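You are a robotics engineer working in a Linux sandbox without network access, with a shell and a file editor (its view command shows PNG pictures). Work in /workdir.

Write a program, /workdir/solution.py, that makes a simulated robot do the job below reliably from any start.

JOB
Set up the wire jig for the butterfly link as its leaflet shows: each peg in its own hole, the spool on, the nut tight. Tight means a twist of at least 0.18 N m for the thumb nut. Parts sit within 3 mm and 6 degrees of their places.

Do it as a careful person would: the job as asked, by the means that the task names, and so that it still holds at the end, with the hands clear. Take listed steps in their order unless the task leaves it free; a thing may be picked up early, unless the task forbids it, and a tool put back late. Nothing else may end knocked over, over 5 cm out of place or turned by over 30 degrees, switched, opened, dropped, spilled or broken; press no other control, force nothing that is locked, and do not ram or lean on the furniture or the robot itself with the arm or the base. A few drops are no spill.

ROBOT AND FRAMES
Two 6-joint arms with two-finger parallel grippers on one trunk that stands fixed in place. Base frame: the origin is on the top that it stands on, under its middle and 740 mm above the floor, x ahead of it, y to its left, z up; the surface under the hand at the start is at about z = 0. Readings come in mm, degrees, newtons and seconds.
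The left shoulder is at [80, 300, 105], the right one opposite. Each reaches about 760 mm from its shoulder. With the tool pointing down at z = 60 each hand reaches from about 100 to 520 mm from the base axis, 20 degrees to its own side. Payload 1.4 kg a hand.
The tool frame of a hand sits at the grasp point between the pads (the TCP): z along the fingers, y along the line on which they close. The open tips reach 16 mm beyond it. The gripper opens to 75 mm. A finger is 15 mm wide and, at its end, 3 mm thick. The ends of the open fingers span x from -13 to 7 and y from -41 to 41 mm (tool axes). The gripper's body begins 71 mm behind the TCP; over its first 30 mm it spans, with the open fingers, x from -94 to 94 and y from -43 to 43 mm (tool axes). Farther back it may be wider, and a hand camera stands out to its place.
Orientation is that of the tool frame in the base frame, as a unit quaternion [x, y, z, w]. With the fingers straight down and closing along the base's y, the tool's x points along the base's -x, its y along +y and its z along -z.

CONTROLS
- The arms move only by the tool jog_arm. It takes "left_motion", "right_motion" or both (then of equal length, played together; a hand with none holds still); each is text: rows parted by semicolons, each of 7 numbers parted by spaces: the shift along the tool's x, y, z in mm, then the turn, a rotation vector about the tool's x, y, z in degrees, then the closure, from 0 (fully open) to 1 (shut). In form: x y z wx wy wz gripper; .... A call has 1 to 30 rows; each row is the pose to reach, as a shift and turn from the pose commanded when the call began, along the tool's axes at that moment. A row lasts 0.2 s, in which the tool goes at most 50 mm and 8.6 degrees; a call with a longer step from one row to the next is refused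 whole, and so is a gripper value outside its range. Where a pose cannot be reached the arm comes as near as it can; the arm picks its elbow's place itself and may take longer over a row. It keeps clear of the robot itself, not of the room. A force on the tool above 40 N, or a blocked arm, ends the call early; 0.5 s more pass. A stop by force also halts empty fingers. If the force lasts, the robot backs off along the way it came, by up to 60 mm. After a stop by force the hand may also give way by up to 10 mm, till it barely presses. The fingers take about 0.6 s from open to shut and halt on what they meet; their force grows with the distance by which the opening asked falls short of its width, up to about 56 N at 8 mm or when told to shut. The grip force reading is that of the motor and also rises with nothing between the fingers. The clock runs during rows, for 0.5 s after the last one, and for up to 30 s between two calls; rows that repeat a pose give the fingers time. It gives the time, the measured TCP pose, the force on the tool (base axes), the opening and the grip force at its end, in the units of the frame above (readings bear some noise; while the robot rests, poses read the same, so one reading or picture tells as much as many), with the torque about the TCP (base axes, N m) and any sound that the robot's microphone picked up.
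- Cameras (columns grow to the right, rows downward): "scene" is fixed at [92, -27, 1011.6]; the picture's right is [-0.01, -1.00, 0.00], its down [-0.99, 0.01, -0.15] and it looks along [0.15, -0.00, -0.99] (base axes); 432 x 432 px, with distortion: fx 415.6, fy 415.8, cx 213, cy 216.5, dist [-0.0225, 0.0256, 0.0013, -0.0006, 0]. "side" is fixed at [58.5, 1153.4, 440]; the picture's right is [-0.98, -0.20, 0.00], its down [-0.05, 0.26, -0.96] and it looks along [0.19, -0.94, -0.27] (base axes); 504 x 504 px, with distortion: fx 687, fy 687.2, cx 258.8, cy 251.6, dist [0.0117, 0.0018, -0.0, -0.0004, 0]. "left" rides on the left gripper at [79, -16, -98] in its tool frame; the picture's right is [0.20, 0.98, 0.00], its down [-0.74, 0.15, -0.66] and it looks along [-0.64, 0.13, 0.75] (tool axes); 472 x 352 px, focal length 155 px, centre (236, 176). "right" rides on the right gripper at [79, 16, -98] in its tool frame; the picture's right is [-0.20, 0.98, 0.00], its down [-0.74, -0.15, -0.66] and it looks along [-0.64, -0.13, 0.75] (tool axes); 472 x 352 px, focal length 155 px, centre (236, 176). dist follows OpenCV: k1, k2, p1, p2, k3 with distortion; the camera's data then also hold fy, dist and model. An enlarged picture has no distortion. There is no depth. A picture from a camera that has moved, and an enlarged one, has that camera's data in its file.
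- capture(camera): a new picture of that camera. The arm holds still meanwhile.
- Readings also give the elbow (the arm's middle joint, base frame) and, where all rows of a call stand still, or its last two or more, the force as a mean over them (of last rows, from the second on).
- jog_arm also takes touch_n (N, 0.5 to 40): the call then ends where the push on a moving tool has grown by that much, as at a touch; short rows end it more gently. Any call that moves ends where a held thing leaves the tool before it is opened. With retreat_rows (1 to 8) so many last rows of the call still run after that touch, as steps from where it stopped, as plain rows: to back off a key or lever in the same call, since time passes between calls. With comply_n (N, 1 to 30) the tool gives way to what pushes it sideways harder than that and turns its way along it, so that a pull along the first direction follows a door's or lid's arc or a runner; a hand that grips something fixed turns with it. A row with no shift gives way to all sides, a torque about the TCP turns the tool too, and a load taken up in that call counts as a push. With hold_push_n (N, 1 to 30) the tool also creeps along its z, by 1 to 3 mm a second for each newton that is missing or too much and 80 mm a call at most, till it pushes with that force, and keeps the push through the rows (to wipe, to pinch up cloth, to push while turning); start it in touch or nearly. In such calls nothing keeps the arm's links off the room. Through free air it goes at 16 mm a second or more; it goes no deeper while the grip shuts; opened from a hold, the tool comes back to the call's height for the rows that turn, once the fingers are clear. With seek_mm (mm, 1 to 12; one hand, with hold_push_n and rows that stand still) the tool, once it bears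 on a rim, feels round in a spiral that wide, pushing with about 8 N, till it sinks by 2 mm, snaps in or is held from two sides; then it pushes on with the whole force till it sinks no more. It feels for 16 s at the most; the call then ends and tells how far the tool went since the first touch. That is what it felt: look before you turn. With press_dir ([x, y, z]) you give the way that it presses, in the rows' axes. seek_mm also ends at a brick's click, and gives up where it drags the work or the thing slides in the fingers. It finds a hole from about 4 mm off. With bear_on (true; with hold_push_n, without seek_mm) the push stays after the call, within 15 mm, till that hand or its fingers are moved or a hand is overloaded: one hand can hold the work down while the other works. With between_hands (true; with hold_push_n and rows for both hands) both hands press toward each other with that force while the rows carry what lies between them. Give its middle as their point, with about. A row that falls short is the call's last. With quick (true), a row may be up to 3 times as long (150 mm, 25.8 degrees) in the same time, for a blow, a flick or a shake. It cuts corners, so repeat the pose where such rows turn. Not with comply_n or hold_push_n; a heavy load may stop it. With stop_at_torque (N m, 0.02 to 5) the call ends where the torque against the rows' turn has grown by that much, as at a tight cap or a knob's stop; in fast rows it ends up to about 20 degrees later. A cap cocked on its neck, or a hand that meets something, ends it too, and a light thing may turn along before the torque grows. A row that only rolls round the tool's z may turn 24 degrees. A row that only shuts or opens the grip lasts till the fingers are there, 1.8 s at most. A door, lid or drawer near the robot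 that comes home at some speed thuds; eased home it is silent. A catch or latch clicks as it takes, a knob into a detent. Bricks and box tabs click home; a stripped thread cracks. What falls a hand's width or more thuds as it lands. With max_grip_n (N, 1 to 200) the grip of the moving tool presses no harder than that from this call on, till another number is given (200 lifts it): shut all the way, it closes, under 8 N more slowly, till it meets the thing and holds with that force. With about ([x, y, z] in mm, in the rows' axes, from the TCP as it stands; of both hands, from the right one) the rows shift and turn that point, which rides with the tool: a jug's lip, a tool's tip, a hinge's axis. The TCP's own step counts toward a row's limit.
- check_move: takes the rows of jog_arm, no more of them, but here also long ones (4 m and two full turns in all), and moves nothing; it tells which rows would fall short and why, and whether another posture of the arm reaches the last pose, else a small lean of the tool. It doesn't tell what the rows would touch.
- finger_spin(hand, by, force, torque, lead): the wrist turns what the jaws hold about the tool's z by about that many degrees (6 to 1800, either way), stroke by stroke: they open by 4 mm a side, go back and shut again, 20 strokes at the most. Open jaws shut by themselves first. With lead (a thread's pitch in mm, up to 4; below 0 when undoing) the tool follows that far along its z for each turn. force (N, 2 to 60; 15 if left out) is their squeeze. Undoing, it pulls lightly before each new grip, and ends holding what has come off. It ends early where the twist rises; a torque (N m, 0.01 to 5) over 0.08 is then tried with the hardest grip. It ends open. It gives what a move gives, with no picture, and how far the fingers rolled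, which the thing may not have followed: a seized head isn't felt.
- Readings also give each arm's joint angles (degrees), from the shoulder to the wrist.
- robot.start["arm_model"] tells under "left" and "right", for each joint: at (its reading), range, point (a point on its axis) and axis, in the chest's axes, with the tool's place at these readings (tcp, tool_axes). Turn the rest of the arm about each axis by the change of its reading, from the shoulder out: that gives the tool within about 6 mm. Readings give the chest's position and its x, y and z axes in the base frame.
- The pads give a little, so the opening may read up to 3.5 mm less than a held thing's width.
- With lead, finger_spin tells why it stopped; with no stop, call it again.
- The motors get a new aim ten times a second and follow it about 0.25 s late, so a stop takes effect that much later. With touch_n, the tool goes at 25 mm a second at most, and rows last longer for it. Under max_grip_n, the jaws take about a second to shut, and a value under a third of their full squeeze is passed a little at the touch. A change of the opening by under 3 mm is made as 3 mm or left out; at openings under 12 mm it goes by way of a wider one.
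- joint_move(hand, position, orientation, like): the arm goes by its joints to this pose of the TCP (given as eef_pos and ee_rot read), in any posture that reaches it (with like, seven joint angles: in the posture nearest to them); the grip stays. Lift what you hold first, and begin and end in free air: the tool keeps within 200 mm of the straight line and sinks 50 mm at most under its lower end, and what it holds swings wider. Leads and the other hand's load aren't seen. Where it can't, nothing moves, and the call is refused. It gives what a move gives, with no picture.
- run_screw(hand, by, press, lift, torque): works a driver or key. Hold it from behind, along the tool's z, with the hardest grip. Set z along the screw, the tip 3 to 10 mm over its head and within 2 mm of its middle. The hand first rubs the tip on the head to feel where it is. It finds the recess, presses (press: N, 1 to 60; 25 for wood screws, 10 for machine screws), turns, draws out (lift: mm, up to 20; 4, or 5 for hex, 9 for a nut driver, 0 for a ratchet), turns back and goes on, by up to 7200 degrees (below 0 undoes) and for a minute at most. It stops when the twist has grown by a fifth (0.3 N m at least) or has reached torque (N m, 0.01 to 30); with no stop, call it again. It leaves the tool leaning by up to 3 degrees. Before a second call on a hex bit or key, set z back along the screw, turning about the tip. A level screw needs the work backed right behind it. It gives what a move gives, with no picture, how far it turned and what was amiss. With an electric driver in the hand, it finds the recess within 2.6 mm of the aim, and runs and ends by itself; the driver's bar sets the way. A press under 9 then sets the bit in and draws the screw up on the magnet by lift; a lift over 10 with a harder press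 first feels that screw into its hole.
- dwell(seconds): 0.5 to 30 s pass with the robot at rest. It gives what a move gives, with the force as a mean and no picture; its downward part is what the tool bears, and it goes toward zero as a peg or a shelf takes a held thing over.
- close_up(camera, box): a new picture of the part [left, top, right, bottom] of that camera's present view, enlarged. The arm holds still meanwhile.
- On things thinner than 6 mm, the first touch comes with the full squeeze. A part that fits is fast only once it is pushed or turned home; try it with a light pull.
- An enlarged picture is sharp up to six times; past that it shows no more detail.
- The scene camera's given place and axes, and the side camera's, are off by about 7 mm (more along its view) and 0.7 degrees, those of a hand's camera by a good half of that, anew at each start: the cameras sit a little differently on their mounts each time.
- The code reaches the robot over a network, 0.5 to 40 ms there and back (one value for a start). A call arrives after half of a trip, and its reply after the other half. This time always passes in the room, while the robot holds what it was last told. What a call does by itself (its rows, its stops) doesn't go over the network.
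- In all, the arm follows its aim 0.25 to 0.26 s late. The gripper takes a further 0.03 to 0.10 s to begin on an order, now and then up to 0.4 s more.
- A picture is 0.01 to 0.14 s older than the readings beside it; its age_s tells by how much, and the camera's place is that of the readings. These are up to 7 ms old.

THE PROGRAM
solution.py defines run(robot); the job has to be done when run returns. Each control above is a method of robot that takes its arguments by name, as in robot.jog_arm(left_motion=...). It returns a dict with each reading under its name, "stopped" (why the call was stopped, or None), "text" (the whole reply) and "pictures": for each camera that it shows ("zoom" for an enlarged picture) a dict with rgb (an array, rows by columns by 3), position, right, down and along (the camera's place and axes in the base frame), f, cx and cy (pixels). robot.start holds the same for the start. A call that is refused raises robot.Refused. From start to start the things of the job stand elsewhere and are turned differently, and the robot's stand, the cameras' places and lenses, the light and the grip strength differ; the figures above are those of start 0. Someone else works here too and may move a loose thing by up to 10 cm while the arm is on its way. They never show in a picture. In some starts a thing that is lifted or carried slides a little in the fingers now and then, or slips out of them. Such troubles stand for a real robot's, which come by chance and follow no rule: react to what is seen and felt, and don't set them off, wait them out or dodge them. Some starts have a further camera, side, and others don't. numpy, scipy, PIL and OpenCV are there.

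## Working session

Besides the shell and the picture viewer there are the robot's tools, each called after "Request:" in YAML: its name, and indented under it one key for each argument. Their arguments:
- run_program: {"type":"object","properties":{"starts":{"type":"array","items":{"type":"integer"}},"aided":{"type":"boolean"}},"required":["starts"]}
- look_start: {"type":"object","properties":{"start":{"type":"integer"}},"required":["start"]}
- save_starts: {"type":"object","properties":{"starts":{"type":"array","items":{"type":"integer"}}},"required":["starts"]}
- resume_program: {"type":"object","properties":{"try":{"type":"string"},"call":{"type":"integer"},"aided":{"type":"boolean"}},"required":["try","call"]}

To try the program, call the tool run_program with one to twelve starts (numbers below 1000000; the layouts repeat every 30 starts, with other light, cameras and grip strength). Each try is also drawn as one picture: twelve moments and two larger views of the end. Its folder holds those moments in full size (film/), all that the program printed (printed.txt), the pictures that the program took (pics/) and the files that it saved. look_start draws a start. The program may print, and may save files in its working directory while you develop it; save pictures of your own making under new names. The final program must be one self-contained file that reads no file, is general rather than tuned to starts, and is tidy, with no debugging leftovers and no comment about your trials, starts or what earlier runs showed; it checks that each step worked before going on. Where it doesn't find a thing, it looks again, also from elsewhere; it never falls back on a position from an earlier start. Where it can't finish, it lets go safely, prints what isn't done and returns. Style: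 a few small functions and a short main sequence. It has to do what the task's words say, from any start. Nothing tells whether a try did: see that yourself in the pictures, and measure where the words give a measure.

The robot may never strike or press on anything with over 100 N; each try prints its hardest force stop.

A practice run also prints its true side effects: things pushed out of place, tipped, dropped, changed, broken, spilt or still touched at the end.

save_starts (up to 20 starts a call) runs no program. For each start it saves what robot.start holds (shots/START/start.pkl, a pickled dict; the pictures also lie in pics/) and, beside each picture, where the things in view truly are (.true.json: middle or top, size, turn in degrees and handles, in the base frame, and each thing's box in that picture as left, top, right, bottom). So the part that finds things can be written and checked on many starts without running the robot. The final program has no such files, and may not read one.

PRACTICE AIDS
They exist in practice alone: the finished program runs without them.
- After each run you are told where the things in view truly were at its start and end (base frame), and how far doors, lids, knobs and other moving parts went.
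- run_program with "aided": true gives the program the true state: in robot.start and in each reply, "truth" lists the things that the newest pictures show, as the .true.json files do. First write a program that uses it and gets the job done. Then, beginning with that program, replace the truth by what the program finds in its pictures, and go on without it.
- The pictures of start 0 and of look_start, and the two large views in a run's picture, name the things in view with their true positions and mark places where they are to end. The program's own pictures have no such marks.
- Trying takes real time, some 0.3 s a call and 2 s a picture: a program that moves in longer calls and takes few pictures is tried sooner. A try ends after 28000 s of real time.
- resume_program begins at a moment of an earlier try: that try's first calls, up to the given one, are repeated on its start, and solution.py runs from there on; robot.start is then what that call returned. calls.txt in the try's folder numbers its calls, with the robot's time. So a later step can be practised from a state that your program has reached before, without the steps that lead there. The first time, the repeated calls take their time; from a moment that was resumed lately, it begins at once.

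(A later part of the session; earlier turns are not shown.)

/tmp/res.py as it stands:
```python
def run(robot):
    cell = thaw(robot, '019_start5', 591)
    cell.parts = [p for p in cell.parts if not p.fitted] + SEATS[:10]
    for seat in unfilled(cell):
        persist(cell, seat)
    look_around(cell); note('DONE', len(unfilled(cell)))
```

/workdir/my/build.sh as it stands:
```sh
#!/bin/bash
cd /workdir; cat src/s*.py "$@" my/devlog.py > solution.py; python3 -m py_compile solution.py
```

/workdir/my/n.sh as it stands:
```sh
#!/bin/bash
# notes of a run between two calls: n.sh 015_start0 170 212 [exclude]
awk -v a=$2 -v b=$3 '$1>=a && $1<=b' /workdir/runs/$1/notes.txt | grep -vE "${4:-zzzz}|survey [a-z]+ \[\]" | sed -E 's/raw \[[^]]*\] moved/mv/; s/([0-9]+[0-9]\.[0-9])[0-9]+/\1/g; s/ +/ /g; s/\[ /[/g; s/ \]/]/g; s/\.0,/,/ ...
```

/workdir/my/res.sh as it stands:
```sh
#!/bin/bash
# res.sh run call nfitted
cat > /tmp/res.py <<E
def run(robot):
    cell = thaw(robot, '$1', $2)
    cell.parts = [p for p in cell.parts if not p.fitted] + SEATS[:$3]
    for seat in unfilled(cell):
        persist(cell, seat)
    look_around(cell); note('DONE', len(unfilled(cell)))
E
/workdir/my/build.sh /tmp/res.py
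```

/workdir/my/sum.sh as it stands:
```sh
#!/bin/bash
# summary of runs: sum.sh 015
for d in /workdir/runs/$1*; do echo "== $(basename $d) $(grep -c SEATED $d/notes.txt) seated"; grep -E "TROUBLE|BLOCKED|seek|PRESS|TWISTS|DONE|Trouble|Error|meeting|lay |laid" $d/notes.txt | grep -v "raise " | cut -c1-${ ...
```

```bash
cd /workdir && my/n.sh 020_start4 0 130 'survey|still|jig|down' | cut -c1-180; my/sum.sh 020; my/res.sh 019_start5 591 10
```

```text
0 plan collar [-255.3 101.5 13.5] 45 right cost 30.9 6.97 hold [-3.62 0 14.3] [0.93 0.22 -0.29] open 40.0 [67.8 61.6 34.7 78.0 58.1 108.2]
5 sight collar [-258.5 101.6 13.] raw 17.2 moved [-3.15 0.06 -0.5] tilt 41.6 turned 8.18 score 1.90
9 sight collar [-258.7 101.9 12.9] raw 14.1 moved [-0.17 0.3 -0.03] tilt 41.4 turned 0.26 score 1.93
21 sight collar [-258.6 101.0 13.0] raw 12.5 moved [0.01 -0.89 0.04] tilt 41.4 turned 0.16 score 1.98
27 closing [-2.02 0.3 -0.16] [0.94 0.23 -0.27]
29 held [-3.63 -0.15 15.9] mv [2.01 -0.15 1.72] axis [0.94 0.21 -0.28] turned 1.07 score 1.49 open 28.6
30 lay [25 110 23.5] [-0.61 0.35 0.71] 1.02
42 laid [-2.73 1.45 -1.62]
44 plan collar [25 110 14.5] 0 left cost 8.18 2.62 hold [0.5 0 16.] [-0 0 -1.] open 43.0 [46.0 33.1 73.7 71.0 88.7 -4.99]
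50 sight collar [28.9 110.5 14.5] raw 12.8 moved [3.9 0.5 0.] tilt 0.08 turned 0.08 score 2.29
54 sight collar [28.4 110.3 14.2] raw 14.7 moved [-0.49 -0.14 -0.28] tilt 0.17 turned 0.09 score 2.39
64 sight collar [28.1 110.7 14.1] raw 14.7 moved [-0.23 0.39 -0.08] tilt 0.15 turned 0.03 score 2.37
64 closing [0.19 0.41 0.04] [0 -0 -1.]
66 held [0.91 0.11 15.9] mv [0.21 0.11 -0.12] axis [-0 -0.01 -1.] turned 0.39 score 1.73 open 27.7
69 held [0.94 0.13 16.] mv [0.03 0.01 0.08] axis [-0 -0.01 -1.] turned 0.38 score 1.23 open 27.7
93 held [1 0.06 15.5] mv [0.06 -0.07 -0.46] axis [-0.01 -0.01 -1.] turned 0.82 score 1.08 open 27.7
93 gap [0.46 0.2 -0.71] [-3.93 -1.39 10.3]
97 SEATED collar [0.18 -0.07 -1.44] 0.24 1.88
97 plan nut [-201.8 -38.2 19.5] 0 left cost 2.48 0.71 hold [0.5 0 12.] [-0 0 -1.] open 39.4 [82.9 -8.51 124.3 62.0 88.7 31.8]
101 sight nut [-204.1 -36.3 19.5] raw 19.3 moved [-2.34 1.88 0.] tilt 0.05 turned 0.05 score 1.69
104 sight nut [-204.7 -35.8 19.2] raw 20.7 moved [-0.6 0.55 -0.25] tilt 0.08 turned 0.07 score 1.86
108 sight nut [-205.0 -35.9 19.0] raw 20.5 moved [-0.28 -0.1 -0.2] tilt 0.13 turned 0.08 score 1.96
108 closing [-0.04 -0.41 -0.55] [-0.01 -0 -1.]
110 held [0.32 -0.12 10.9] mv [-0.14 -0.12 -0.54] axis [-0.01 -0.01 -1.] turned 0.58 score 1.28 open 23.3
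114 held [0.49 -0.15 10.7] mv [0.17 -0.03 -0.21] axis [-0.02 -0.01 -1.] turned 0.12 score 1.41 open 23.3
130 held [0.64 -0.19 10.5] mv [0.15 -0.05 -0.15] axis [-0.03 -0.01 -1.] turned 1.03 score 1.35 open 23.3
130 gap [-0.03 -1.11 8.27] [0.59 0.55 4.8]
== 020_start4 4 seated
30 lay [ 25.  110.   23.5] [-0.61  0.35  0.71] 1.02
42 laid [-2.73  1.45 -1.62]
227 TWISTS 0.31 [0, -0.04, 0.08, 0.14, 0.24, 0.32, 0.22, 0.36, 0.37]
232 DONE 0
```

Request:
resume_program:
  try: "019_start5"
  call: 591

```text
start 5: the program ran to its end; ended at 1157 s after 212 calls; force stops 0; side effects: none; picture: runs/021_start5/film.png
truly, at the start (base frame, mm): small blue peg middle [176.0, -178.0, 15.0], turned -115.0 degrees; small blue peg middle [195.0, -206.0, 15.0], turned -140.0 degrees; small blue peg middle [291.0, 122.0, 25.0], turned -23.0 degrees; small blue peg middle [239.0, -318.0, 7.0], turned -52.0 degrees; medium red peg middle [310.0, 164.0, 25.0], turned 101.0 degrees; medium red peg middle [443.0, -230.0, 15.0], turned 35.0 degrees; large yellow peg middle [345.0, -342.0, 15.0], turned 5.0 degrees; large yellow peg middle [414.0, 11.0, 25.0], turned -141.0 degrees; copper wire spool middle [170.0, 174.0, 25.0], turned -20.0 degrees; brake collar middle [147.0, 82.0, 15.0], turned -146.0 degrees; thumb nut middle [-10.0, 87.0, 7.0], turned 14.0 degrees; short beige ring cone middle [294.0, 509.0, 28.0], turned -55.0 degrees; tall beige ring cone middle [293.0, 563.0, 40.0], turned -55.0 degrees; tall brown ring cone middle [356.0, 472.0, 40.0], turned -55.0 degrees; short brown ring cone middle [357.0, 418.0, 28.0], turned -55.0 degrees; teal t-shirt middle [579.0, -469.0, 36.0], its own corners (two of the hem, then the upper outer ends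) [[628.0, -531.0, 5.0], [580.0, -476.0, 5.0], [632.0, -372.0, 5.0], [547.0, -557.0, 5.0]], the middle of its top edge [551.0, -386.0, 9.0], 20% lying open
truly, at the end (base frame, mm): small blue peg middle [279.0, -48.0, 32.0], turned -85.0 degrees; small blue peg middle [249.0, -68.0, 32.0], turned -92.0 degrees; small blue peg middle [203.0, -33.0, 32.0], turned 21.0 degrees; small blue peg middle [264.0, -123.0, 32.0], turned -45.0 degrees; medium red peg middle [209.0, -73.0, 32.0], turned 47.0 degrees; medium red peg middle [229.0, -103.0, 32.0], turned 36.0 degrees; large yellow peg middle [243.0, -28.0, 32.0], turned 79.0 degrees; large yellow peg middle [284.0, -87.0, 32.0], turned -172.0 degrees; copper wire spool middle [190.0, 19.0, 43.0], turned 28.0 degrees; brake collar middle [190.0, 19.0, 62.0], turned -175.0 degrees; thumb nut middle [190.0, 19.0, 74.0], turned 122.0 degrees; short beige ring cone middle [294.0, 509.0, 28.0], turned -55.0 degrees; tall beige ring cone middle [293.0, 563.0, 40.0], turned -55.0 degrees; tall brown ring cone middle [356.0, 472.0, 40.0], turned -55.0 degrees; short brown ring cone middle [357.0, 418.0, 28.0], turned -55.0 degrees; wire jig middle [231.0, -41.0, 46.0], turned -56.0 degrees
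nut: stopped in row 20 (left hand): the held thing left the tool; the commanded pose is now the measured one
```

```bash
cd /workdir && my/n.sh 021_start5 0 130 'still|jig|down' | cut -c1-180; my/sum.sh 021 | tail -2; grep -v "^$" runs/021_start5/printed.txt | head
```

```text
0 plan nut [-243.3 -124.1 9.5] 0 left cost 15.7 13.7 hold [0.5 -0 14.] [-0 0 -1.] open 34.4 [116.2 -12.6 129.8 65.4 89.2 -101.7]
7 sight nut [-241.2 -124.8 4.5] raw 9.24 moved [2.12 -0.76 -5.] tilt 179.9 turned 179.9 score 1.92
7 plan nut [-241.2 -124.8 4.5] 180 left cost 21.1 4.57 hold [-0.2 0 15.9] [-0.17 0 0.98] open 39.4 [124.1 -12.8 133.2 61.4 99.1 -93.8]
10 sight nut [-240.2 -124.7 4.5] raw 9.56 moved [1.01 0.12 0.] tilt 179.8 turned 0.11 score 1.86
14 sight nut [-241.2 -124.1 4.74] raw 5.53 moved [-0.99 0.59 0.24] tilt 179.8 turned 0.07 score 1.92
22 sight nut [-242.1 -124.3 5.18] raw 5.51 moved [-0.9 -0.17 0.44] tilt 179.8 turned 0.03 score 1.86
24 closing [-0.19 -0.88 0.06] [-0.17 0 0.99]
26 held [-0.54 -0.14 15.5] mv [-0.15 -0.14 -0.48] axis [-0.14 0.02 0.99] turned 2.28 score 1.38 open 24.5
27 lay [-65 110 14.5] [0 0 -1.] 1.84
29 TROUBLE stopped in row 20 (left hand): the held thing left the tool; the commanded pose is now the measured one
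43 survey nut [([-97,148,14.0],180,1.45),([-451,208,10.0],0,-0.18),([-393,123,13.0],90,0.16)]
48 SEATED nut [-0.15 -0.05 -15.2] 0.39 1.35
48 plan nut [-97.2 147.6 14.5] 180 left cost 10.2 0.58 hold [1 0 21.6] [0 -0 1.] open 22.0 [35.4 17.3 95.6 69.2 88.9 -2.53]
54 sight nut [-98.4 147.4 14.5] raw 13.5 moved [-1.13 -0.22 0.] tilt 179.9 turned 0.09 score 1.81
58 sight nut [-98.5 147.0 14.2] raw 15.0 moved [-0.19 -0.4 -0.21] tilt 179.8 turned 0.10 score 1.75
67 sight nut [-98.3 146.1 14.1] raw 15.1 moved [0.2 -0.93 -0.17] tilt 179.8 turned 0.14 score 1.38
68 closing [-0.38 -0.38 -0.57] [-0.01 0 1.]
70 held [0.41 -0.04 21.0] mv [-0.21 -0.04 -0.02] axis [-0 0.02 1.] turned 1.35 score 1.24 open 13.8
72 held [0.52 0.02 20.9] mv [0.11 0.06 -0.11] axis [-0.01 0.02 1.] turned 0.66 score 1.35 open 13.8
72 meeting 0.49 77.3 [30.9 98.9 201.6] [0.86 -0.5 0.09] [16.3 -4.91 125.9 -10.6 12.4 -4.17] [21.1 -0.59 141.4 -58.6 24.4 12.0]
74 held [0.49 -0.07 20.8] mv [-0.03 -0.09 -0.01] axis [-0.01 -0 1.] turned 1.11 score 1.37 open 13.8
78 sight nut [20.0 106.2 201.2] raw 201.6 moved [-0.02 -0.28 0.59] tilt 89.9 turned 4.65 score 1.75
82 sight nut [19.6 105.9 201.1] raw 201.7 moved [-0.33 -0.25 -0.08] tilt 89.9 turned 0.47 score 1.83
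84 sight nut [19.6 105.6 201.5] raw 201.8 moved [-0 -0.28 0.38] tilt 89.8 turned 0.42 score 1.80
86 closing [-0.66 0.14 -0.44] [0 0 -1.]
88 held [-0.15 0.19 12.1] mv [0 0.19 -0.95] axis [-0.05 0.02 -1.] turned 3.30 score 1.27 open 23.4
94 held [-0.05 0.27 11.8] mv [0.1 0.08 -0.28] axis [-0.06 0.02 -1.] turned 0.66 score 1.18 open 23.3
110 held [0.02 0.31 11.7] mv [0.07 0.04 -0.1] axis [-0.06 0.02 -1.] turned 0.38 score 1.20 open 23.3
110 gap [-0.24 -1.67 8.99] [-0.14 -1.25 5.5]
114 SEATED nut [-0.04 -0.01 7.14] 0.74 1.82
118 SEATED nut [0.02 0.01 6.97] 0.89 1.75
122 nut -85 85 [-1.45 0.2 6.97] 1.78
125 stroke [-1.03 0.67 11.4] [1.62 1.8 1.4] 0.04 23.8 False
130 stroke [0.12 1.28 12.0] [1.68 2.24 2.3] 0.08 24.6 False
206 TWISTS 0.31 [0, 0.23, 0.24, 0.25, 0.29, 0.35, 0.3, 0.35, 0.38]
212 DONE 0
nut: stopped in row 20 (left hand): the held thing left the tool; the commanded pose is now the measured one
```

```bash
cd /workdir && my/build.sh && cp -r src my/src_v5 && rm -rf runs/01[6-9]_*/pics
```

```text
(no output)
```

Request:
run_program:
  starts: [31,32,33,34,35,37,39,42,43,44,46,47]

```text
start 31: the program ran to its end; ended at 1060 s after 758 calls; force stops 0; side effects: none; picture: runs/022_start31/film.png
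truly, at the start (base frame, mm): small blue peg middle [162.0, -128.0, 15.0], turned -103.0 degrees; small blue peg middle [235.0, -233.0, 25.0], turned 136.0 degrees; small blue peg middle [431.0, 82.0, 25.0], turned 102.0 degrees; small blue peg middle [197.0, -189.0, 15.0], turned 60.0 degrees; medium red peg middle [476.0, -127.0, 25.0], turned 105.0 degrees; medium red peg middle [448.0, -246.0, 20.0], turned 99.0 degrees; large yellow peg middle [226.0, -303.0, 15.0], turned -173.0 degrees; large yellow peg middle [419.0, 9.0, 25.0], turned 22.0 degrees; copper wire spool middle [369.0, 190.0, 25.0], turned -86.0 degrees; brake collar middle [294.0, 231.0, 15.0], turned -148.0 degrees; thumb nut middle [200.0, 141.0, 17.0], turned 8.0 degrees; short brown ring cone middle [636.0, 327.0, 28.0], turned -86.0 degrees; teal t-shirt middle [371.0, -549.0, 36.0], its own corners (two of the hem, then the upper outer ends) [[380.0, -627.0, 5.0], [368.0, -556.0, 5.0], [466.0, -493.0, 5.0], [297.0, -608.0, 5.0]], the middle of its top edge [388.0, -463.0, 9.0], 20% lying open; white basket middle [380.0, -551.0, 43.0], turned 4.0 degrees; green project board middle [341.0, -7.0, 13.0], turned -86.0 degrees; short beige ring cone middle [629.0, 436.0, 28.0], turned -86.0 degrees
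truly, at the end (base frame, mm): small blue peg middle [329.0, -33.0, 32.0], turned -127.0 degrees; small blue peg middle [293.0, -36.0, 32.0], turned 168.0 degrees; small blue peg middle [278.0, -90.0, 32.0], turned 71.0 degrees; small blue peg middle [272.0, 18.0, 32.0], turned 29.0 degrees; medium red peg middle [256.0, -19.0, 32.0], turned 134.0 degrees; medium red peg middle [259.0, -56.0, 32.0], turned 35.0 degrees; large yellow peg middle [309.0, 1.0, 32.0], turned -167.0 degrees; large yellow peg middle [313.0, -70.0, 32.0], turned 5.0 degrees; copper wire spool middle [288.0, 69.0, 43.0], turned -72.0 degrees; brake collar middle [288.0, 70.0, 62.0], turned -127.0 degrees; thumb nut middle [287.0, 70.0, 74.0], turned 46.0 degrees; teal t-shirt middle [371.0, -549.0, 36.0], its own corners (two of the hem, then the upper outer ends) [[380.0, -627.0, 5.0], [368.0, -556.0, 5.0], [466.0, -493.0, 5.0], [297.0, -608.0, 5.0]], the middle of its top edge [388.0, -463.0, 9.0], 20% lying open; white basket middle [380.0, -551.0, 43.0], turned 4.0 degrees

start 32: the program ran to its end; ended at 928 s after 673 calls; force stops 0; side effects: none; picture: runs/022_start32/film.png
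truly, at the start (base frame, mm): small blue peg middle [222.0, -202.0, 25.0], turned 50.0 degrees; small blue peg middle [185.0, -146.0, 15.0], turned 97.0 degrees; small blue peg middle [476.0, -58.0, 25.0], turned -57.0 degrees; small blue peg middle [257.0, -255.0, 15.0], turned -163.0 degrees; medium red peg middle [489.0, 24.0, 25.0], turned 57.0 degrees; medium red peg middle [428.0, -277.0, 15.0], turned 142.0 degrees; large yellow peg middle [178.0, -225.0, 15.0], turned -26.0 degrees; large yellow peg middle [423.0, -70.0, 25.0], turned 10.0 degrees; copper wire spool middle [473.0, 158.0, 25.0], turned -20.0 degrees; brake collar middle [311.0, 207.0, 15.0], turned 138.0 degrees; thumb nut middle [231.0, 196.0, 7.0], turned -60.0 degrees; short white ring cone middle [623.0, -414.0, 28.0], turned -98.0 degrees; teal t-shirt middle [285.0, -538.0, 36.0], its own corners (two of the hem, then the upper outer ends) [[279.0, -617.0, 5.0], [280.0, -544.0, 5.0], [389.0, -502.0, 5.0], [201.0, -582.0, 5.0]], the middle of its top edge [319.0, -457.0, 9.0], 20% lying open; green project board middle [361.0, -1.0, 13.0], turned -98.0 degrees; white basket middle [294.0, -542.0, 43.0], turned -8.0 degrees; tall white ring cone middle [659.0, -374.0, 40.0], turned -98.0 degrees
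truly, at the end (base frame, mm): small blue peg middle [344.0, -24.0, 32.0], turned 140.0 degrees; small blue peg middle [308.0, -19.0, 32.0], turned 97.0 degrees; small blue peg middle [297.0, 37.0, 32.0], turned -42.0 degrees; small blue peg middle [283.0, -70.0, 32.0], turned 151.0 degrees; medium red peg middle [270.0, -32.0, 32.0], turned -18.0 degrees; medium red peg middle [275.0, 4.0, 32.0], turned -178.0 degrees; large yellow peg middle [321.0, -57.0, 32.0], turned 52.0 degrees; large yellow peg middle [331.0, 14.0, 32.0], turned 25.0 degrees; copper wire spool middle [322.0, 85.0, 43.0], turned -88.0 degrees; brake collar middle [322.0, 85.0, 62.0], turned 171.0 degrees; thumb nut middle [322.0, 85.0, 74.0], turned -69.0 degrees; teal t-shirt middle [285.0, -538.0, 36.0], its own corners (two of the hem, then the upper outer ends) [[279.0, -617.0, 5.0], [280.0, -544.0, 5.0], [389.0, -502.0, 5.0], [201.0, -582.0, 5.0]], the middle of its top edge [319.0, -457.0, 9.0], 20% lying open; white basket middle [294.0, -542.0, 43.0], turned -8.0 degrees

start 33: the program ran to its end; ended at 1141 s after 795 calls; force stops 0; side effects: none; picture: runs/022_start33/film.png
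truly, at the start (base frame, mm): small blue peg middle [220.0, -202.0, 15.0], turned 25.0 degrees; small blue peg middle [209.0, -172.0, 15.0], turned 36.0 degrees; small blue peg middle [462.0, -62.0, 25.0], turned 39.0 degrees; small blue peg middle [354.0, -378.0, 15.0], turned 100.0 degrees; medium red peg middle [416.0, -72.0, 25.0], turned 170.0 degrees; medium red peg middle [426.0, -290.0, 29.0], turned -76.0 degrees; large yellow peg middle [287.0, -372.0, 15.0], turned 44.0 degrees; large yellow peg middle [493.0, -167.0, 25.0], turned -157.0 degrees; copper wire spool middle [444.0, 2.0, 25.0], turned 24.0 degrees; brake collar middle [170.0, 28.0, 13.0], turned -82.0 degrees; thumb nut middle [141.0, 129.0, 11.0], turned -59.0 degrees; short brown ring cone middle [573.0, 313.0, 28.0], turned -76.0 degrees; green project board middle [341.0, -67.0, 13.0], turned -76.0 degrees; tall brown ring cone middle [592.0, 364.0, 40.0], turned -76.0 degrees; wire jig middle [291.0, -72.0, 46.0], turned -76.0 degrees; teal t-shirt middle [464.0, -595.0, 36.0], its own corners (two of the hem, then the upper outer ends) [[488.0, -671.0, 5.0], [463.0, -603.0, 5.0], [549.0, -524.0, 5.0], [403.0, -666.0, 5.0]], the middle of its top edge [467.0, -508.0, 9.0], 20% lying open
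truly, at the end (base frame, mm): small blue peg middle [269.0, -54.0, 32.0], turned 26.0 degrees; small blue peg middle [334.0, -94.0, 32.0], turned -4.0 degrees; small blue peg middle [294.0, -159.0, 32.0], turned 23.0 degrees; small blue peg middle [299.0, -103.0, 32.0], turned 161.0 degrees; medium red peg middle [260.0, -93.0, 32.0], turned 131.0 degrees; medium red peg middle [268.0, -128.0, 32.0], turned -128.0 degrees; large yellow peg middle [325.0, -133.0, 32.0], turned 41.0 degrees; large yellow peg middle [308.0, -63.0, 32.0], turned -18.0 degrees; copper wire spool middle [276.0, 0.0, 43.0], turned 23.0 degrees; brake collar middle [276.0, 0.0, 62.0], turned -130.0 degrees; thumb nut middle [275.0, 0.0, 74.0], turned 30.0 degrees; teal t-shirt middle [464.0, -595.0, 36.0], its own corners (two of the hem, then the upper outer ends) [[488.0, -671.0, 5.0], [463.0, -603.0, 5.0], [549.0, -524.0, 5.0], [403.0, -666.0, 5.0]], the middle of its top edge [467.0, -508.0, 9.0], 20% lying open; white basket middle [474.0, -596.0, 43.0], turned 14.0 degrees; green project board middle [341.0, -67.0, 13.0], turned -76.0 degrees; wire jig middle [292.0, -71.0, 46.0], turned -77.0 degrees
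yellow: the yellow is not where it was

start 34: the program ran to its end; ended at 1409 s after 742 calls; force stops 0; side effects: none; picture: runs/022_start34/film.png
truly, at the start (base frame, mm): small blue peg middle [248.0, -244.0, 15.0], turned 172.0 degrees; small blue peg middle [256.0, -166.0, 25.0], turned 123.0 degrees; small blue peg middle [366.0, -14.0, 25.0], turned 24.0 degrees; small blue peg middle [126.0, -71.0, 15.0], turned -1.0 degrees; medium red peg middle [404.0, -44.0, 25.0], turned 51.0 degrees; medium red peg middle [509.0, -86.0, 25.0], turned 17.0 degrees; large yellow peg middle [293.0, -282.0, 15.0], turned 107.0 degrees; large yellow peg middle [260.0, 148.0, 25.0], turned -121.0 degrees; copper wire spool middle [228.0, 221.0, 25.0], turned -16.0 degrees; brake collar middle [140.0, 244.0, 13.0], turned 153.0 degrees; thumb nut middle [65.0, 112.0, 17.0], turned -27.0 degrees; short brown ring cone middle [309.0, 451.0, 28.0], turned -50.0 degrees; wire jig leaflet middle [486.0, 171.0, 133.0], turned -50.0 degrees; tall brown ring cone middle [303.0, 505.0, 40.0], turned -50.0 degrees; teal t-shirt middle [612.0, -412.0, 36.0], its own corners (two of the hem, then the upper outer ends) [[666.0, -470.0, 5.0], [614.0, -419.0, 5.0], [656.0, -311.0, 5.0], [588.0, -503.0, 5.0]], the middle of its top edge [576.0, -333.0, 9.0], 20% lying open; white basket middle [621.0, -408.0, 43.0], turned 40.0 degrees
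truly, at the end (base frame, mm): small blue peg middle [246.0, -44.0, 32.0], turned -152.0 degrees; small blue peg middle [198.0, -14.0, 32.0], turned 154.0 degrees; small blue peg middle [267.0, -97.0, 32.0], turned 24.0 degrees; small blue peg middle [273.0, -21.0, 32.0], turned -25.0 degrees; medium red peg middle [207.0, -53.0, 32.0], turned 66.0 degrees; medium red peg middle [230.0, -81.0, 32.0], turned -61.0 degrees; large yellow peg middle [283.0, -60.0, 32.0], turned 122.0 degrees; large yellow peg middle [237.0, -5.0, 32.0], turned -135.0 degrees; copper wire spool middle [179.0, 36.0, 43.0], turned 75.0 degrees; brake collar middle [118.0, 259.0, 5.0], turned 130.0 degrees; thumb nut middle [65.0, 112.0, 17.0], turned -27.0 degrees; short brown ring cone middle [309.0, 451.0, 28.0], turned -50.0 degrees; tall brown ring cone middle [303.0, 505.0, 40.0], turned -50.0 degrees; wire jig leaflet middle [486.0, 171.0, 133.0], turned -50.0 degrees
collar: stopped in row 1 (left hand): the held thing left the tool; the commanded pose is now the measured one
collar: no way to take the collar
collar: no way to take the collar
collar: no way to take the collar
collar: no way to take the collar
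collar: no way to take the collar
collar: no way to take the collar
collar: no way to take the collar
collar: no way to take the collar
collar: no way to take the collar
collar: no way to take the collar
collar: no way to take the collar
Stopped: the collar could not be fitted.
Not fitted: collar, nut

start 35: the program ran to its end; ended at 1164 s after 780 calls; force stops 0; side effects: none; picture: runs/022_start35/film.png
truly, at the start (base frame, mm): small blue peg middle [176.0, -178.0, 15.0], turned -115.0 degrees; small blue peg middle [195.0, -206.0, 15.0], turned -140.0 degrees; small blue peg middle [291.0, 122.0, 25.0], turned -23.0 degrees; small blue peg middle [239.0, -318.0, 7.0], turned -52.0 degrees; medium red peg middle [310.0, 164.0, 25.0], turned 101.0 degrees; medium red peg middle [443.0, -230.0, 15.0], turned 35.0 degrees; large yellow peg middle [345.0, -342.0, 15.0], turned 5.0 degrees; large yellow peg middle [414.0, 11.0, 25.0], turned -141.0 degrees; copper wire spool middle [170.0, 174.0, 25.0], turned -20.0 degrees; brake collar middle [147.0, 82.0, 15.0], turned -146.0 degrees; thumb nut middle [-10.0, 87.0, 7.0], turned 14.0 degrees; short beige ring cone middle [294.0, 509.0, 28.0], turned -55.0 degrees; tall beige ring cone middle [293.0, 563.0, 40.0], turned -55.0 degrees; tall brown ring cone middle [356.0, 472.0, 40.0], turned -55.0 degrees; short brown ring cone middle [357.0, 418.0, 28.0], turned -55.0 degrees; teal t-shirt middle [579.0, -469.0, 36.0], its own corners (two of the hem, then the upper outer ends) [[628.0, -531.0, 5.0], [580.0, -476.0, 5.0], [632.0, -372.0, 5.0], [547.0, -557.0, 5.0]], the middle of its top edge [551.0, -386.0, 9.0], 20% lying open
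truly, at the end (base frame, mm): small blue peg middle [249.0, -68.0, 32.0], turned -154.0 degrees; small blue peg middle [279.0, -48.0, 32.0], turned -90.0 degrees; small blue peg middle [204.0, -33.0, 32.0], turned 18.0 degrees; small blue peg middle [264.0, -123.0, 32.0], turned -27.0 degrees; medium red peg middle [209.0, -73.0, 32.0], turned 41.0 degrees; medium red peg middle [229.0, -103.0, 32.0], turned 66.0 degrees; large yellow peg middle [243.0, -28.0, 32.0], turned 75.0 degrees; large yellow peg middle [284.0, -87.0, 32.0], turned -172.0 degrees; copper wire spool middle [190.0, 19.0, 43.0], turned 28.0 degrees; brake collar middle [190.0, 19.0, 62.0], turned -147.0 degrees; thumb nut middle [190.0, 19.0, 74.0], turned 169.0 degrees; short beige ring cone middle [294.0, 509.0, 28.0], turned -55.0 degrees; tall beige ring cone middle [293.0, 563.0, 40.0], turned -55.0 degrees; tall brown ring cone middle [356.0, 472.0, 40.0], turned -55.0 degrees; short brown ring cone middle [357.0, 418.0, 28.0], turned -55.0 degrees; wire jig middle [230.0, -41.0, 46.0], turned -56.0 degrees

start 37: the program ran to its end; ended at 964 s after 675 calls; force stops 0; side effects: none; picture: runs/022_start37/film.png
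truly, at the start (base frame, mm): small blue peg middle [318.0, -285.0, 15.0], turned 61.0 degrees; small blue peg middle [144.0, -83.0, 15.0], turned 136.0 degrees; small blue peg middle [468.0, -143.0, 25.0], turned 6.0 degrees; small blue peg middle [195.0, 33.0, 25.0], turned -167.0 degrees; medium red peg middle [359.0, -27.0, 25.0], turned -94.0 degrees; medium red peg middle [402.0, -226.0, 15.0], turned 151.0 degrees; large yellow peg middle [264.0, -201.0, 29.0], turned -88.0 degrees; large yellow peg middle [465.0, 18.0, 25.0], turned 6.0 degrees; copper wire spool middle [401.0, 194.0, 25.0], turned 149.0 degrees; brake collar middle [265.0, 311.0, 5.0], turned 1.0 degrees; thumb nut middle [218.0, 235.0, 17.0], turned 157.0 degrees; teal t-shirt middle [338.0, -505.0, 36.0], its own corners (two of the hem, then the upper outer ends) [[345.0, -584.0, 5.0], [335.0, -512.0, 5.0], [435.0, -453.0, 5.0], [263.0, -562.0, 5.0]], the middle of its top edge [359.0, -420.0, 9.0], 20% lying open; white basket middle [348.0, -508.0, 43.0], turned 2.0 degrees; short brown ring cone middle [633.0, 361.0, 28.0], turned -88.0 degrees; short white ring cone middle [653.0, -329.0, 28.0], turned -88.0 degrees; wire jig middle [277.0, 43.0, 46.0], turned -88.0 degrees
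truly, at the end (base frame, mm): small blue peg middle [259.0, 64.0, 32.0], turned 120.0 degrees; small blue peg middle [278.0, 11.0, 32.0], turned 166.0 degrees; small blue peg middle [261.0, -44.0, 32.0], turned -27.0 degrees; small blue peg middle [314.0, 12.0, 32.0], turned -153.0 degrees; medium red peg middle [242.0, 28.0, 32.0], turned -33.0 degrees; medium red peg middle [243.0, -8.0, 32.0], turned 151.0 degrees; large yellow peg middle [295.0, 47.0, 32.0], turned -59.0 degrees; large yellow peg middle [297.0, -25.0, 32.0], turned 7.0 degrees; copper wire spool middle [275.0, 115.0, 43.0], turned -178.0 degrees; brake collar middle [276.0, 116.0, 62.0], turned 87.0 degrees; thumb nut middle [276.0, 116.0, 74.0], turned 156.0 degrees; teal t-shirt middle [338.0, -505.0, 36.0], its own corners (two of the hem, then the upper outer ends) [[345.0, -584.0, 5.0], [335.0, -512.0, 5.0], [435.0, -453.0, 5.0], [263.0, -562.0, 5.0]], the middle of its top edge [359.0, -420.0, 9.0], 20% lying open; white basket middle [348.0, -508.0, 43.0], turned 2.0 degrees; wire jig middle [277.0, 43.0, 46.0], turned -89.0 degrees

start 39: the program ran to its end; ended at 1025 s after 741 calls; force stops 0; side effects: none; picture: runs/022_start39/film.png
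truly, at the start (base frame, mm): small blue peg middle [174.0, 115.0, 15.0], turned 89.0 degrees; small blue peg middle [182.0, -33.0, 15.0], turned -98.0 degrees; small blue peg middle [425.0, 69.0, 25.0], turned -22.0 degrees; small blue peg middle [151.0, 8.0, 15.0], turned -168.0 degrees; medium red peg middle [404.0, 130.0, 25.0], turned 120.0 degrees; medium red peg middle [429.0, -88.0, 20.0], turned -92.0 degrees; large yellow peg middle [190.0, -121.0, 15.0], turned 130.0 degrees; large yellow peg middle [376.0, 228.0, 25.0], turned 179.0 degrees; copper wire spool middle [420.0, 306.0, 25.0], turned -44.0 degrees; brake collar middle [190.0, 270.0, 11.0], turned 92.0 degrees; thumb nut middle [230.0, 401.0, 11.0], turned 39.0 degrees; teal t-shirt middle [342.0, -408.0, 36.0], its own corners (two of the hem, then the upper outer ends) [[347.0, -487.0, 5.0], [338.0, -415.0, 5.0], [440.0, -357.0, 5.0], [266.0, -464.0, 5.0]], the middle of its top edge [364.0, -324.0, 9.0], 20% lying open; white basket middle [351.0, -411.0, 43.0], turned 1.0 degrees; wire jig middle [288.0, 141.0, 46.0], turned -89.0 degrees; green project board middle [338.0, 134.0, 13.0], turned -89.0 degrees; wire jig leaflet middle [605.0, 149.0, 133.0], turned -88.0 degrees
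truly, at the end (base frame, mm): small blue peg middle [325.0, 109.0, 32.0], turned 118.0 degrees; small blue peg middle [270.0, 162.0, 32.0], turned -59.0 degrees; small blue peg middle [271.0, 54.0, 32.0], turned -127.0 degrees; small blue peg middle [289.0, 108.0, 32.0], turned -134.0 degrees; medium red peg middle [253.0, 126.0, 32.0], turned 14.0 degrees; medium red peg middle [253.0, 90.0, 32.0], turned 174.0 degrees; large yellow peg middle [307.0, 73.0, 32.0], turned 69.0 degrees; large yellow peg middle [306.0, 145.0, 32.0], turned 164.0 degrees; copper wire spool middle [288.0, 213.0, 43.0], turned -46.0 degrees; brake collar middle [288.0, 213.0, 62.0], turned 118.0 degrees; thumb nut middle [287.0, 214.0, 74.0], turned -7.0 degrees; teal t-shirt middle [342.0, -408.0, 36.0], its own corners (two of the hem, then the upper outer ends) [[347.0, -487.0, 5.0], [338.0, -415.0, 5.0], [440.0, -357.0, 5.0], [266.0, -464.0, 5.0]], the middle of its top edge [364.0, -324.0, 9.0], 20% lying open; white basket middle [351.0, -411.0, 43.0], turned 1.0 degrees; wire jig middle [288.0, 141.0, 46.0], turned -89.0 degrees; green project board middle [338.0, 134.0, 13.0], turned -89.0 degrees

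start 42: the program ran to its end; ended at 1147 s after 820 calls; force stops 0; side effects: none; picture: runs/022_start42/film.png
truly, at the start (base frame, mm): small blue peg middle [204.0, -150.0, 15.0], turned -37.0 degrees; small blue peg middle [349.0, -276.0, 15.0], turned -21.0 degrees; small blue peg middle [401.0, 28.0, 25.0], turned 46.0 degrees; small blue peg middle [200.0, -55.0, 15.0], turned -64.0 degrees; medium red peg middle [469.0, 57.0, 25.0], turned 91.0 degrees; medium red peg middle [504.0, -193.0, 25.0], turned 62.0 degrees; large yellow peg middle [274.0, -274.0, 25.0], turned -139.0 degrees; large yellow peg middle [417.0, -79.0, 25.0], turned -59.0 degrees; copper wire spool middle [298.0, 210.0, 25.0], turned 7.0 degrees; brake collar middle [170.0, 60.0, 9.0], turned 158.0 degrees; thumb nut middle [140.0, 197.0, 9.0], turned -136.0 degrees; short brown ring cone middle [571.0, 390.0, 28.0], turned -76.0 degrees; teal t-shirt middle [467.0, -519.0, 36.0], its own corners (two of the hem, then the upper outer ends) [[490.0, -595.0, 5.0], [465.0, -526.0, 5.0], [551.0, -447.0, 5.0], [405.0, -591.0, 5.0]], the middle of its top edge [469.0, -432.0, 9.0], 20% lying open; tall brown ring cone middle [589.0, 441.0, 40.0], turned -76.0 degrees; white basket middle [477.0, -520.0, 43.0], turned 14.0 degrees; wire jig leaflet middle [588.0, 109.0, 133.0], turned -77.0 degrees
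truly, at the end (base frame, mm): small blue peg middle [298.0, -28.0, 32.0], turned -37.0 degrees; small blue peg middle [294.0, -85.0, 32.0], turned 117.0 degrees; small blue peg middle [268.0, 20.0, 32.0], turned -52.0 degrees; small blue peg middle [333.0, -20.0, 32.0], turned 47.0 degrees; medium red peg middle [268.0, -54.0, 32.0], turned 0.0 degrees; medium red peg middle [259.0, -19.0, 32.0], turned 152.0 degrees; large yellow peg middle [307.0, 11.0, 32.0], turned -109.0 degrees; large yellow peg middle [324.0, -58.0, 32.0], turned -60.0 degrees; copper wire spool middle [273.0, 73.0, 43.0], turned 38.0 degrees; brake collar middle [273.0, 73.0, 62.0], turned -22.0 degrees; thumb nut middle [273.0, 74.0, 74.0], turned -141.0 degrees; teal t-shirt middle [467.0, -519.0, 36.0], its own corners (two of the hem, then the upper outer ends) [[490.0, -595.0, 5.0], [465.0, -526.0, 5.0], [551.0, -447.0, 5.0], [405.0, -591.0, 5.0]], the middle of its top edge [469.0, -432.0, 9.0], 20% lying open; white basket middle [477.0, -520.0, 43.0], turned 14.0 degrees
red: the red sits badly in the fingers

start 43: the program ran to its end; ended at 1230 s after 847 calls; force stops 0; side effects: none; picture: runs/022_start43/film.png
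truly, at the start (base frame, mm): small blue peg middle [320.0, -246.0, 15.0], turned -76.0 degrees; small blue peg middle [275.0, -76.0, 18.0], turned -32.0 degrees; small blue peg middle [401.0, 87.0, 25.0], turned -60.0 degrees; small blue peg middle [234.0, -63.0, 25.0], turned 123.0 degrees; medium red peg middle [381.0, -14.0, 25.0], turned 76.0 degrees; medium red peg middle [394.0, -227.0, 10.0], turned -8.0 degrees; large yellow peg middle [282.0, -257.0, 15.0], turned -28.0 degrees; large yellow peg middle [472.0, 181.0, 25.0], turned -48.0 degrees; copper wire spool middle [348.0, 218.0, 25.0], turned 176.0 degrees; brake collar middle [335.0, 323.0, 9.0], turned 177.0 degrees; thumb nut middle [195.0, 211.0, 17.0], turned -33.0 degrees; teal t-shirt middle [407.0, -490.0, 36.0], its own corners (two of the hem, then the upper outer ends) [[421.0, -568.0, 5.0], [405.0, -497.0, 5.0], [500.0, -430.0, 5.0], [337.0, -553.0, 5.0]], the middle of its top edge [421.0, -404.0, 9.0], 20% lying open; white basket middle [417.0, -492.0, 43.0], turned 6.0 degrees; short brown ring cone middle [629.0, 397.0, 28.0], turned -84.0 degrees; wire jig middle [300.0, 51.0, 46.0], turned -84.0 degrees; wire jig leaflet middle [619.0, 79.0, 133.0], turned -84.0 degrees
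truly, at the end (base frame, mm): small blue peg middle [305.0, 19.0, 32.0], turned 3.0 degrees; small blue peg middle [293.0, -36.0, 32.0], turned 112.0 degrees; small blue peg middle [281.0, 71.0, 32.0], turned -143.0 degrees; small blue peg middle [340.0, 23.0, 32.0], turned 30.0 degrees; medium red peg middle [267.0, 33.0, 32.0], turned -43.0 degrees; medium red peg middle [271.0, -3.0, 32.0], turned 119.0 degrees; large yellow peg middle [319.0, 57.0, 32.0], turned -74.0 degrees; large yellow peg middle [327.0, -14.0, 32.0], turned -33.0 degrees; copper wire spool middle [293.0, 123.0, 43.0], turned -171.0 degrees; brake collar middle [293.0, 124.0, 62.0], turned 103.0 degrees; thumb nut middle [293.0, 124.0, 74.0], turned 52.0 degrees; teal t-shirt middle [407.0, -490.0, 36.0], its own corners (two of the hem, then the upper outer ends) [[421.0, -568.0, 5.0], [405.0, -497.0, 5.0], [500.0, -430.0, 5.0], [337.0, -553.0, 5.0]], the middle of its top edge [421.0, -404.0, 9.0], 20% lying open; white basket middle [417.0, -492.0, 43.0], turned 6.0 degrees; wire jig middle [301.0, 52.0, 46.0], turned -84.0 degrees

start 44: the program ran to its end; ended at 1030 s after 731 calls; force stops 0; side effects: none; picture: runs/022_start44/film.png
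truly, at the start (base frame, mm): small blue peg middle [194.0, -121.0, 25.0], turned 0.0 degrees; small blue peg middle [151.0, 15.0, 15.0], turned 180.0 degrees; small blue peg middle [429.0, -132.0, 25.0], turned 131.0 degrees; small blue peg middle [179.0, 64.0, 15.0], turned -39.0 degrees; medium red peg middle [444.0, -89.0, 25.0], turned 148.0 degrees; medium red peg middle [430.0, -187.0, 15.0], turned 167.0 degrees; large yellow peg middle [199.0, -173.0, 15.0], turned -174.0 degrees; large yellow peg middle [444.0, -15.0, 25.0], turned 96.0 degrees; copper wire spool middle [441.0, 278.0, 25.0], turned 56.0 degrees; brake collar middle [311.0, 282.0, 15.0], turned 92.0 degrees; thumb nut middle [196.0, 354.0, 11.0], turned 87.0 degrees; teal t-shirt middle [293.0, -453.0, 36.0], its own corners (two of the hem, then the upper outer ends) [[293.0, -532.0, 5.0], [289.0, -459.0, 5.0], [394.0, -409.0, 5.0], [213.0, -503.0, 5.0]], the middle of its top edge [321.0, -370.0, 9.0], 20% lying open; white basket middle [302.0, -456.0, 43.0], turned -3.0 degrees; short white ring cone middle [621.0, -304.0, 28.0], turned -93.0 degrees; wire jig middle [278.0, 99.0, 46.0], turned -93.0 degrees; short grey ring cone middle [615.0, -413.0, 28.0], turned -93.0 degrees
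truly, at the end (base frame, mm): small blue peg middle [262.0, 121.0, 32.0], turned 30.0 degrees; small blue peg middle [276.0, 66.0, 32.0], turned -165.0 degrees; small blue peg middle [255.0, 13.0, 32.0], turned 160.0 degrees; small blue peg middle [313.0, 64.0, 32.0], turned -29.0 degrees; medium red peg middle [242.0, 86.0, 32.0], turned -167.0 degrees; medium red peg middle [240.0, 50.0, 32.0], turned -73.0 degrees; large yellow peg middle [292.0, 29.0, 32.0], turned 98.0 degrees; large yellow peg middle [297.0, 101.0, 32.0], turned 112.0 degrees; copper wire spool middle [283.0, 171.0, 43.0], turned -16.0 degrees; brake collar middle [283.0, 171.0, 62.0], turned 93.0 degrees; thumb nut middle [283.0, 171.0, 74.0], turned -91.0 degrees; teal t-shirt middle [293.0, -453.0, 36.0], its own corners (two of the hem, then the upper outer ends) [[293.0, -532.0, 5.0], [289.0, -459.0, 5.0], [394.0, -409.0, 5.0], [213.0, -503.0, 5.0]], the middle of its top edge [321.0, -370.0, 9.0], 20% lying open; white basket middle [302.0, -456.0, 43.0], turned -3.0 degrees; wire jig middle [279.0, 99.0, 46.0], turned -94.0 degrees

start 46: the program ran to its end; ended at 1711 s after 972 calls; force stops 0; side effects: none; picture: runs/022_start46/film.png
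truly, at the start (base frame, mm): small blue peg middle [331.0, -311.0, 7.0], turned -166.0 degrees; small blue peg middle [231.0, -254.0, 17.0], turned -75.0 degrees; small blue peg middle [452.0, -169.0, 25.0], turned -6.0 degrees; small blue peg middle [156.0, -90.0, 15.0], turned 20.0 degrees; medium red peg middle [452.0, -112.0, 25.0], turned -128.0 degrees; medium red peg middle [459.0, -226.0, 25.0], turned 153.0 degrees; large yellow peg middle [308.0, -335.0, 15.0], turned -86.0 degrees; large yellow peg middle [441.0, 3.0, 25.0], turned -73.0 degrees; copper wire spool middle [332.0, 128.0, 25.0], turned 35.0 degrees; brake collar middle [138.0, 84.0, 15.0], turned -144.0 degrees; thumb nut middle [129.0, 231.0, 12.0], turned 9.0 degrees; short brown ring cone middle [534.0, 377.0, 28.0], turned -77.0 degrees; tall brown ring cone middle [553.0, 427.0, 40.0], turned -77.0 degrees; short beige ring cone middle [509.0, 484.0, 28.0], turned -77.0 degrees; teal t-shirt middle [423.0, -531.0, 36.0], its own corners (two of the hem, then the upper outer ends) [[445.0, -607.0, 5.0], [421.0, -538.0, 5.0], [507.0, -460.0, 5.0], [361.0, -602.0, 5.0]], the middle of its top edge [426.0, -444.0, 9.0], 20% lying open; white basket middle [432.0, -532.0, 43.0], turned 13.0 degrees
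truly, at the end (base frame, mm): small blue peg middle [253.0, -96.0, 32.0], turned -16.0 degrees; small blue peg middle [229.0, 10.0, 32.0], turned 101.0 degrees; small blue peg middle [293.0, -31.0, 32.0], turned 116.0 degrees; small blue peg middle [259.0, -39.0, 32.0], turned 14.0 degrees; medium red peg middle [228.0, -65.0, 32.0], turned -114.0 degrees; medium red peg middle [220.0, -30.0, 32.0], turned -24.0 degrees; large yellow peg middle [268.0, 0.0, 32.0], turned -39.0 degrees; large yellow peg middle [285.0, -69.0, 32.0], turned -88.0 degrees; copper wire spool middle [235.0, 63.0, 43.0], turned 72.0 degrees; brake collar middle [235.0, 63.0, 62.0], turned -39.0 degrees; thumb nut middle [234.0, 63.0, 74.0], turned -57.0 degrees; teal t-shirt middle [423.0, -531.0, 36.0], its own corners (two of the hem, then the upper outer ends) [[445.0, -607.0, 5.0], [421.0, -538.0, 5.0], [507.0, -460.0, 5.0], [361.0, -602.0, 5.0]], the middle of its top edge [426.0, -444.0, 9.0], 20% lying open; white basket middle [432.0, -532.0, 43.0], turned 13.0 degrees; short beige ring cone middle [509.0, 484.0, 28.0], turned -77.0 degrees; short brown ring cone middle [534.0, 377.0, 28.0], turned -77.0 degrees; tall beige ring cone middle [527.0, 534.0, 40.0], turned -77.0 degrees
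nut: the left hand did not get there
nut: stopped in row 1 (left hand): the arm was blocked (arm near the robot's body); the commanded pose is now the measured one
nut: the left hand did not get there
nut: stopped in row 2 (left hand): the arm was blocked (arm near the robot's body); the commanded pose is now the measured one
nut: stopped in row 1 (left hand): the arm was blocked (arm near the robot's body); the commanded pose is now the measured one
nut: the left hand did not get there
nut: the left hand did not get there
nut: the left hand did not get there
nut: the nut is not in the fingers

start 47: the program ran to its end; ended at 1509 s after 1477 calls; force stops 0; side effects: none; picture: runs/022_start47/film.png
truly, at the start (base frame, mm): small blue peg middle [211.0, -136.0, 25.0], turned 83.0 degrees; small blue peg middle [280.0, -112.0, 18.0], turned -114.0 degrees; small blue peg middle [423.0, 49.0, 25.0], turned -6.0 degrees; small blue peg middle [193.0, -64.0, 25.0], turned 152.0 degrees; medium red peg middle [329.0, -139.0, 29.0], turned -79.0 degrees; medium red peg middle [459.0, -229.0, 15.0], turned -158.0 degrees; large yellow peg middle [247.0, -283.0, 15.0], turned 24.0 degrees; large yellow peg middle [378.0, -5.0, 25.0], turned 90.0 degrees; copper wire spool middle [438.0, -90.0, 25.0], turned -38.0 degrees; brake collar middle [374.0, 280.0, 15.0], turned 81.0 degrees; thumb nut middle [177.0, 183.0, 17.0], turned 44.0 degrees; short brown ring cone middle [565.0, 385.0, 28.0], turned -79.0 degrees; teal t-shirt middle [422.0, -518.0, 36.0], its own corners (two of the hem, then the upper outer ends) [[442.0, -595.0, 5.0], [420.0, -526.0, 5.0], [508.0, -450.0, 5.0], [357.0, -587.0, 5.0]], the middle of its top edge [428.0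, -431.0, 9.0], 20% lying open; tall brown ring cone middle [585.0, 435.0, 40.0], turned -79.0 degrees; white basket middle [431.0, -519.0, 43.0], turned 11.0 degrees; short beige ring cone middle [543.0, 493.0, 28.0], turned -79.0 degrees
truly, at the end (base frame, mm): small blue peg middle [310.0, -13.0, 32.0], turned 98.0 degrees; small blue peg middle [276.0, -112.0, 17.0], turned 178.0 degrees; small blue peg middle [246.0, 29.0, 32.0], turned 83.0 degrees; small blue peg middle [274.0, -20.0, 32.0], turned 152.0 degrees; medium red peg middle [329.0, -139.0, 29.0], turned -79.0 degrees; medium red peg middle [459.0, -229.0, 15.0], turned -158.0 degrees; large yellow peg middle [247.0, -283.0, 15.0], turned 24.0 degrees; large yellow peg middle [378.0, -5.0, 25.0], turned 90.0 degrees; copper wire spool middle [438.0, -90.0, 25.0], turned -38.0 degrees; brake collar middle [374.0, 280.0, 15.0], turned 81.0 degrees; thumb nut middle [177.0, 183.0, 17.0], turned 44.0 degrees; teal t-shirt middle [422.0, -518.0, 36.0], its own corners (two of the hem, then the upper outer ends) [[442.0, -595.0, 5.0], [420.0, -526.0, 5.0], [508.0, -450.0, 5.0], [357.0, -587.0, 5.0]], the middle of its top edge [428.0, -431.0, 9.0], 20% lying open; white basket middle [431.0, -519.0, 43.0], turned 11.0 degrees; short beige ring cone middle [543.0, 493.0, 28.0], turned -79.0 degrees
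blue: it is not clear how the blue lies
blue: the blue is not where it was
blue: stopped in row 4 (right hand): the held thing left the tool; the commanded pose is now the measured one
blue: the blue is not where it was
blue: no blue is to be seen
blue: no blue is to be seen
blue: no blue is to be seen
blue: no blue is to be seen
blue: no blue is to be seen
blue: no blue is to be seen
blue: no blue is to be seen
blue: no blue is to be seen
Stopped: the blue could not be fitted.
Not fitted: blue, yellow, yellow, red, red, spool, collar, nut
```

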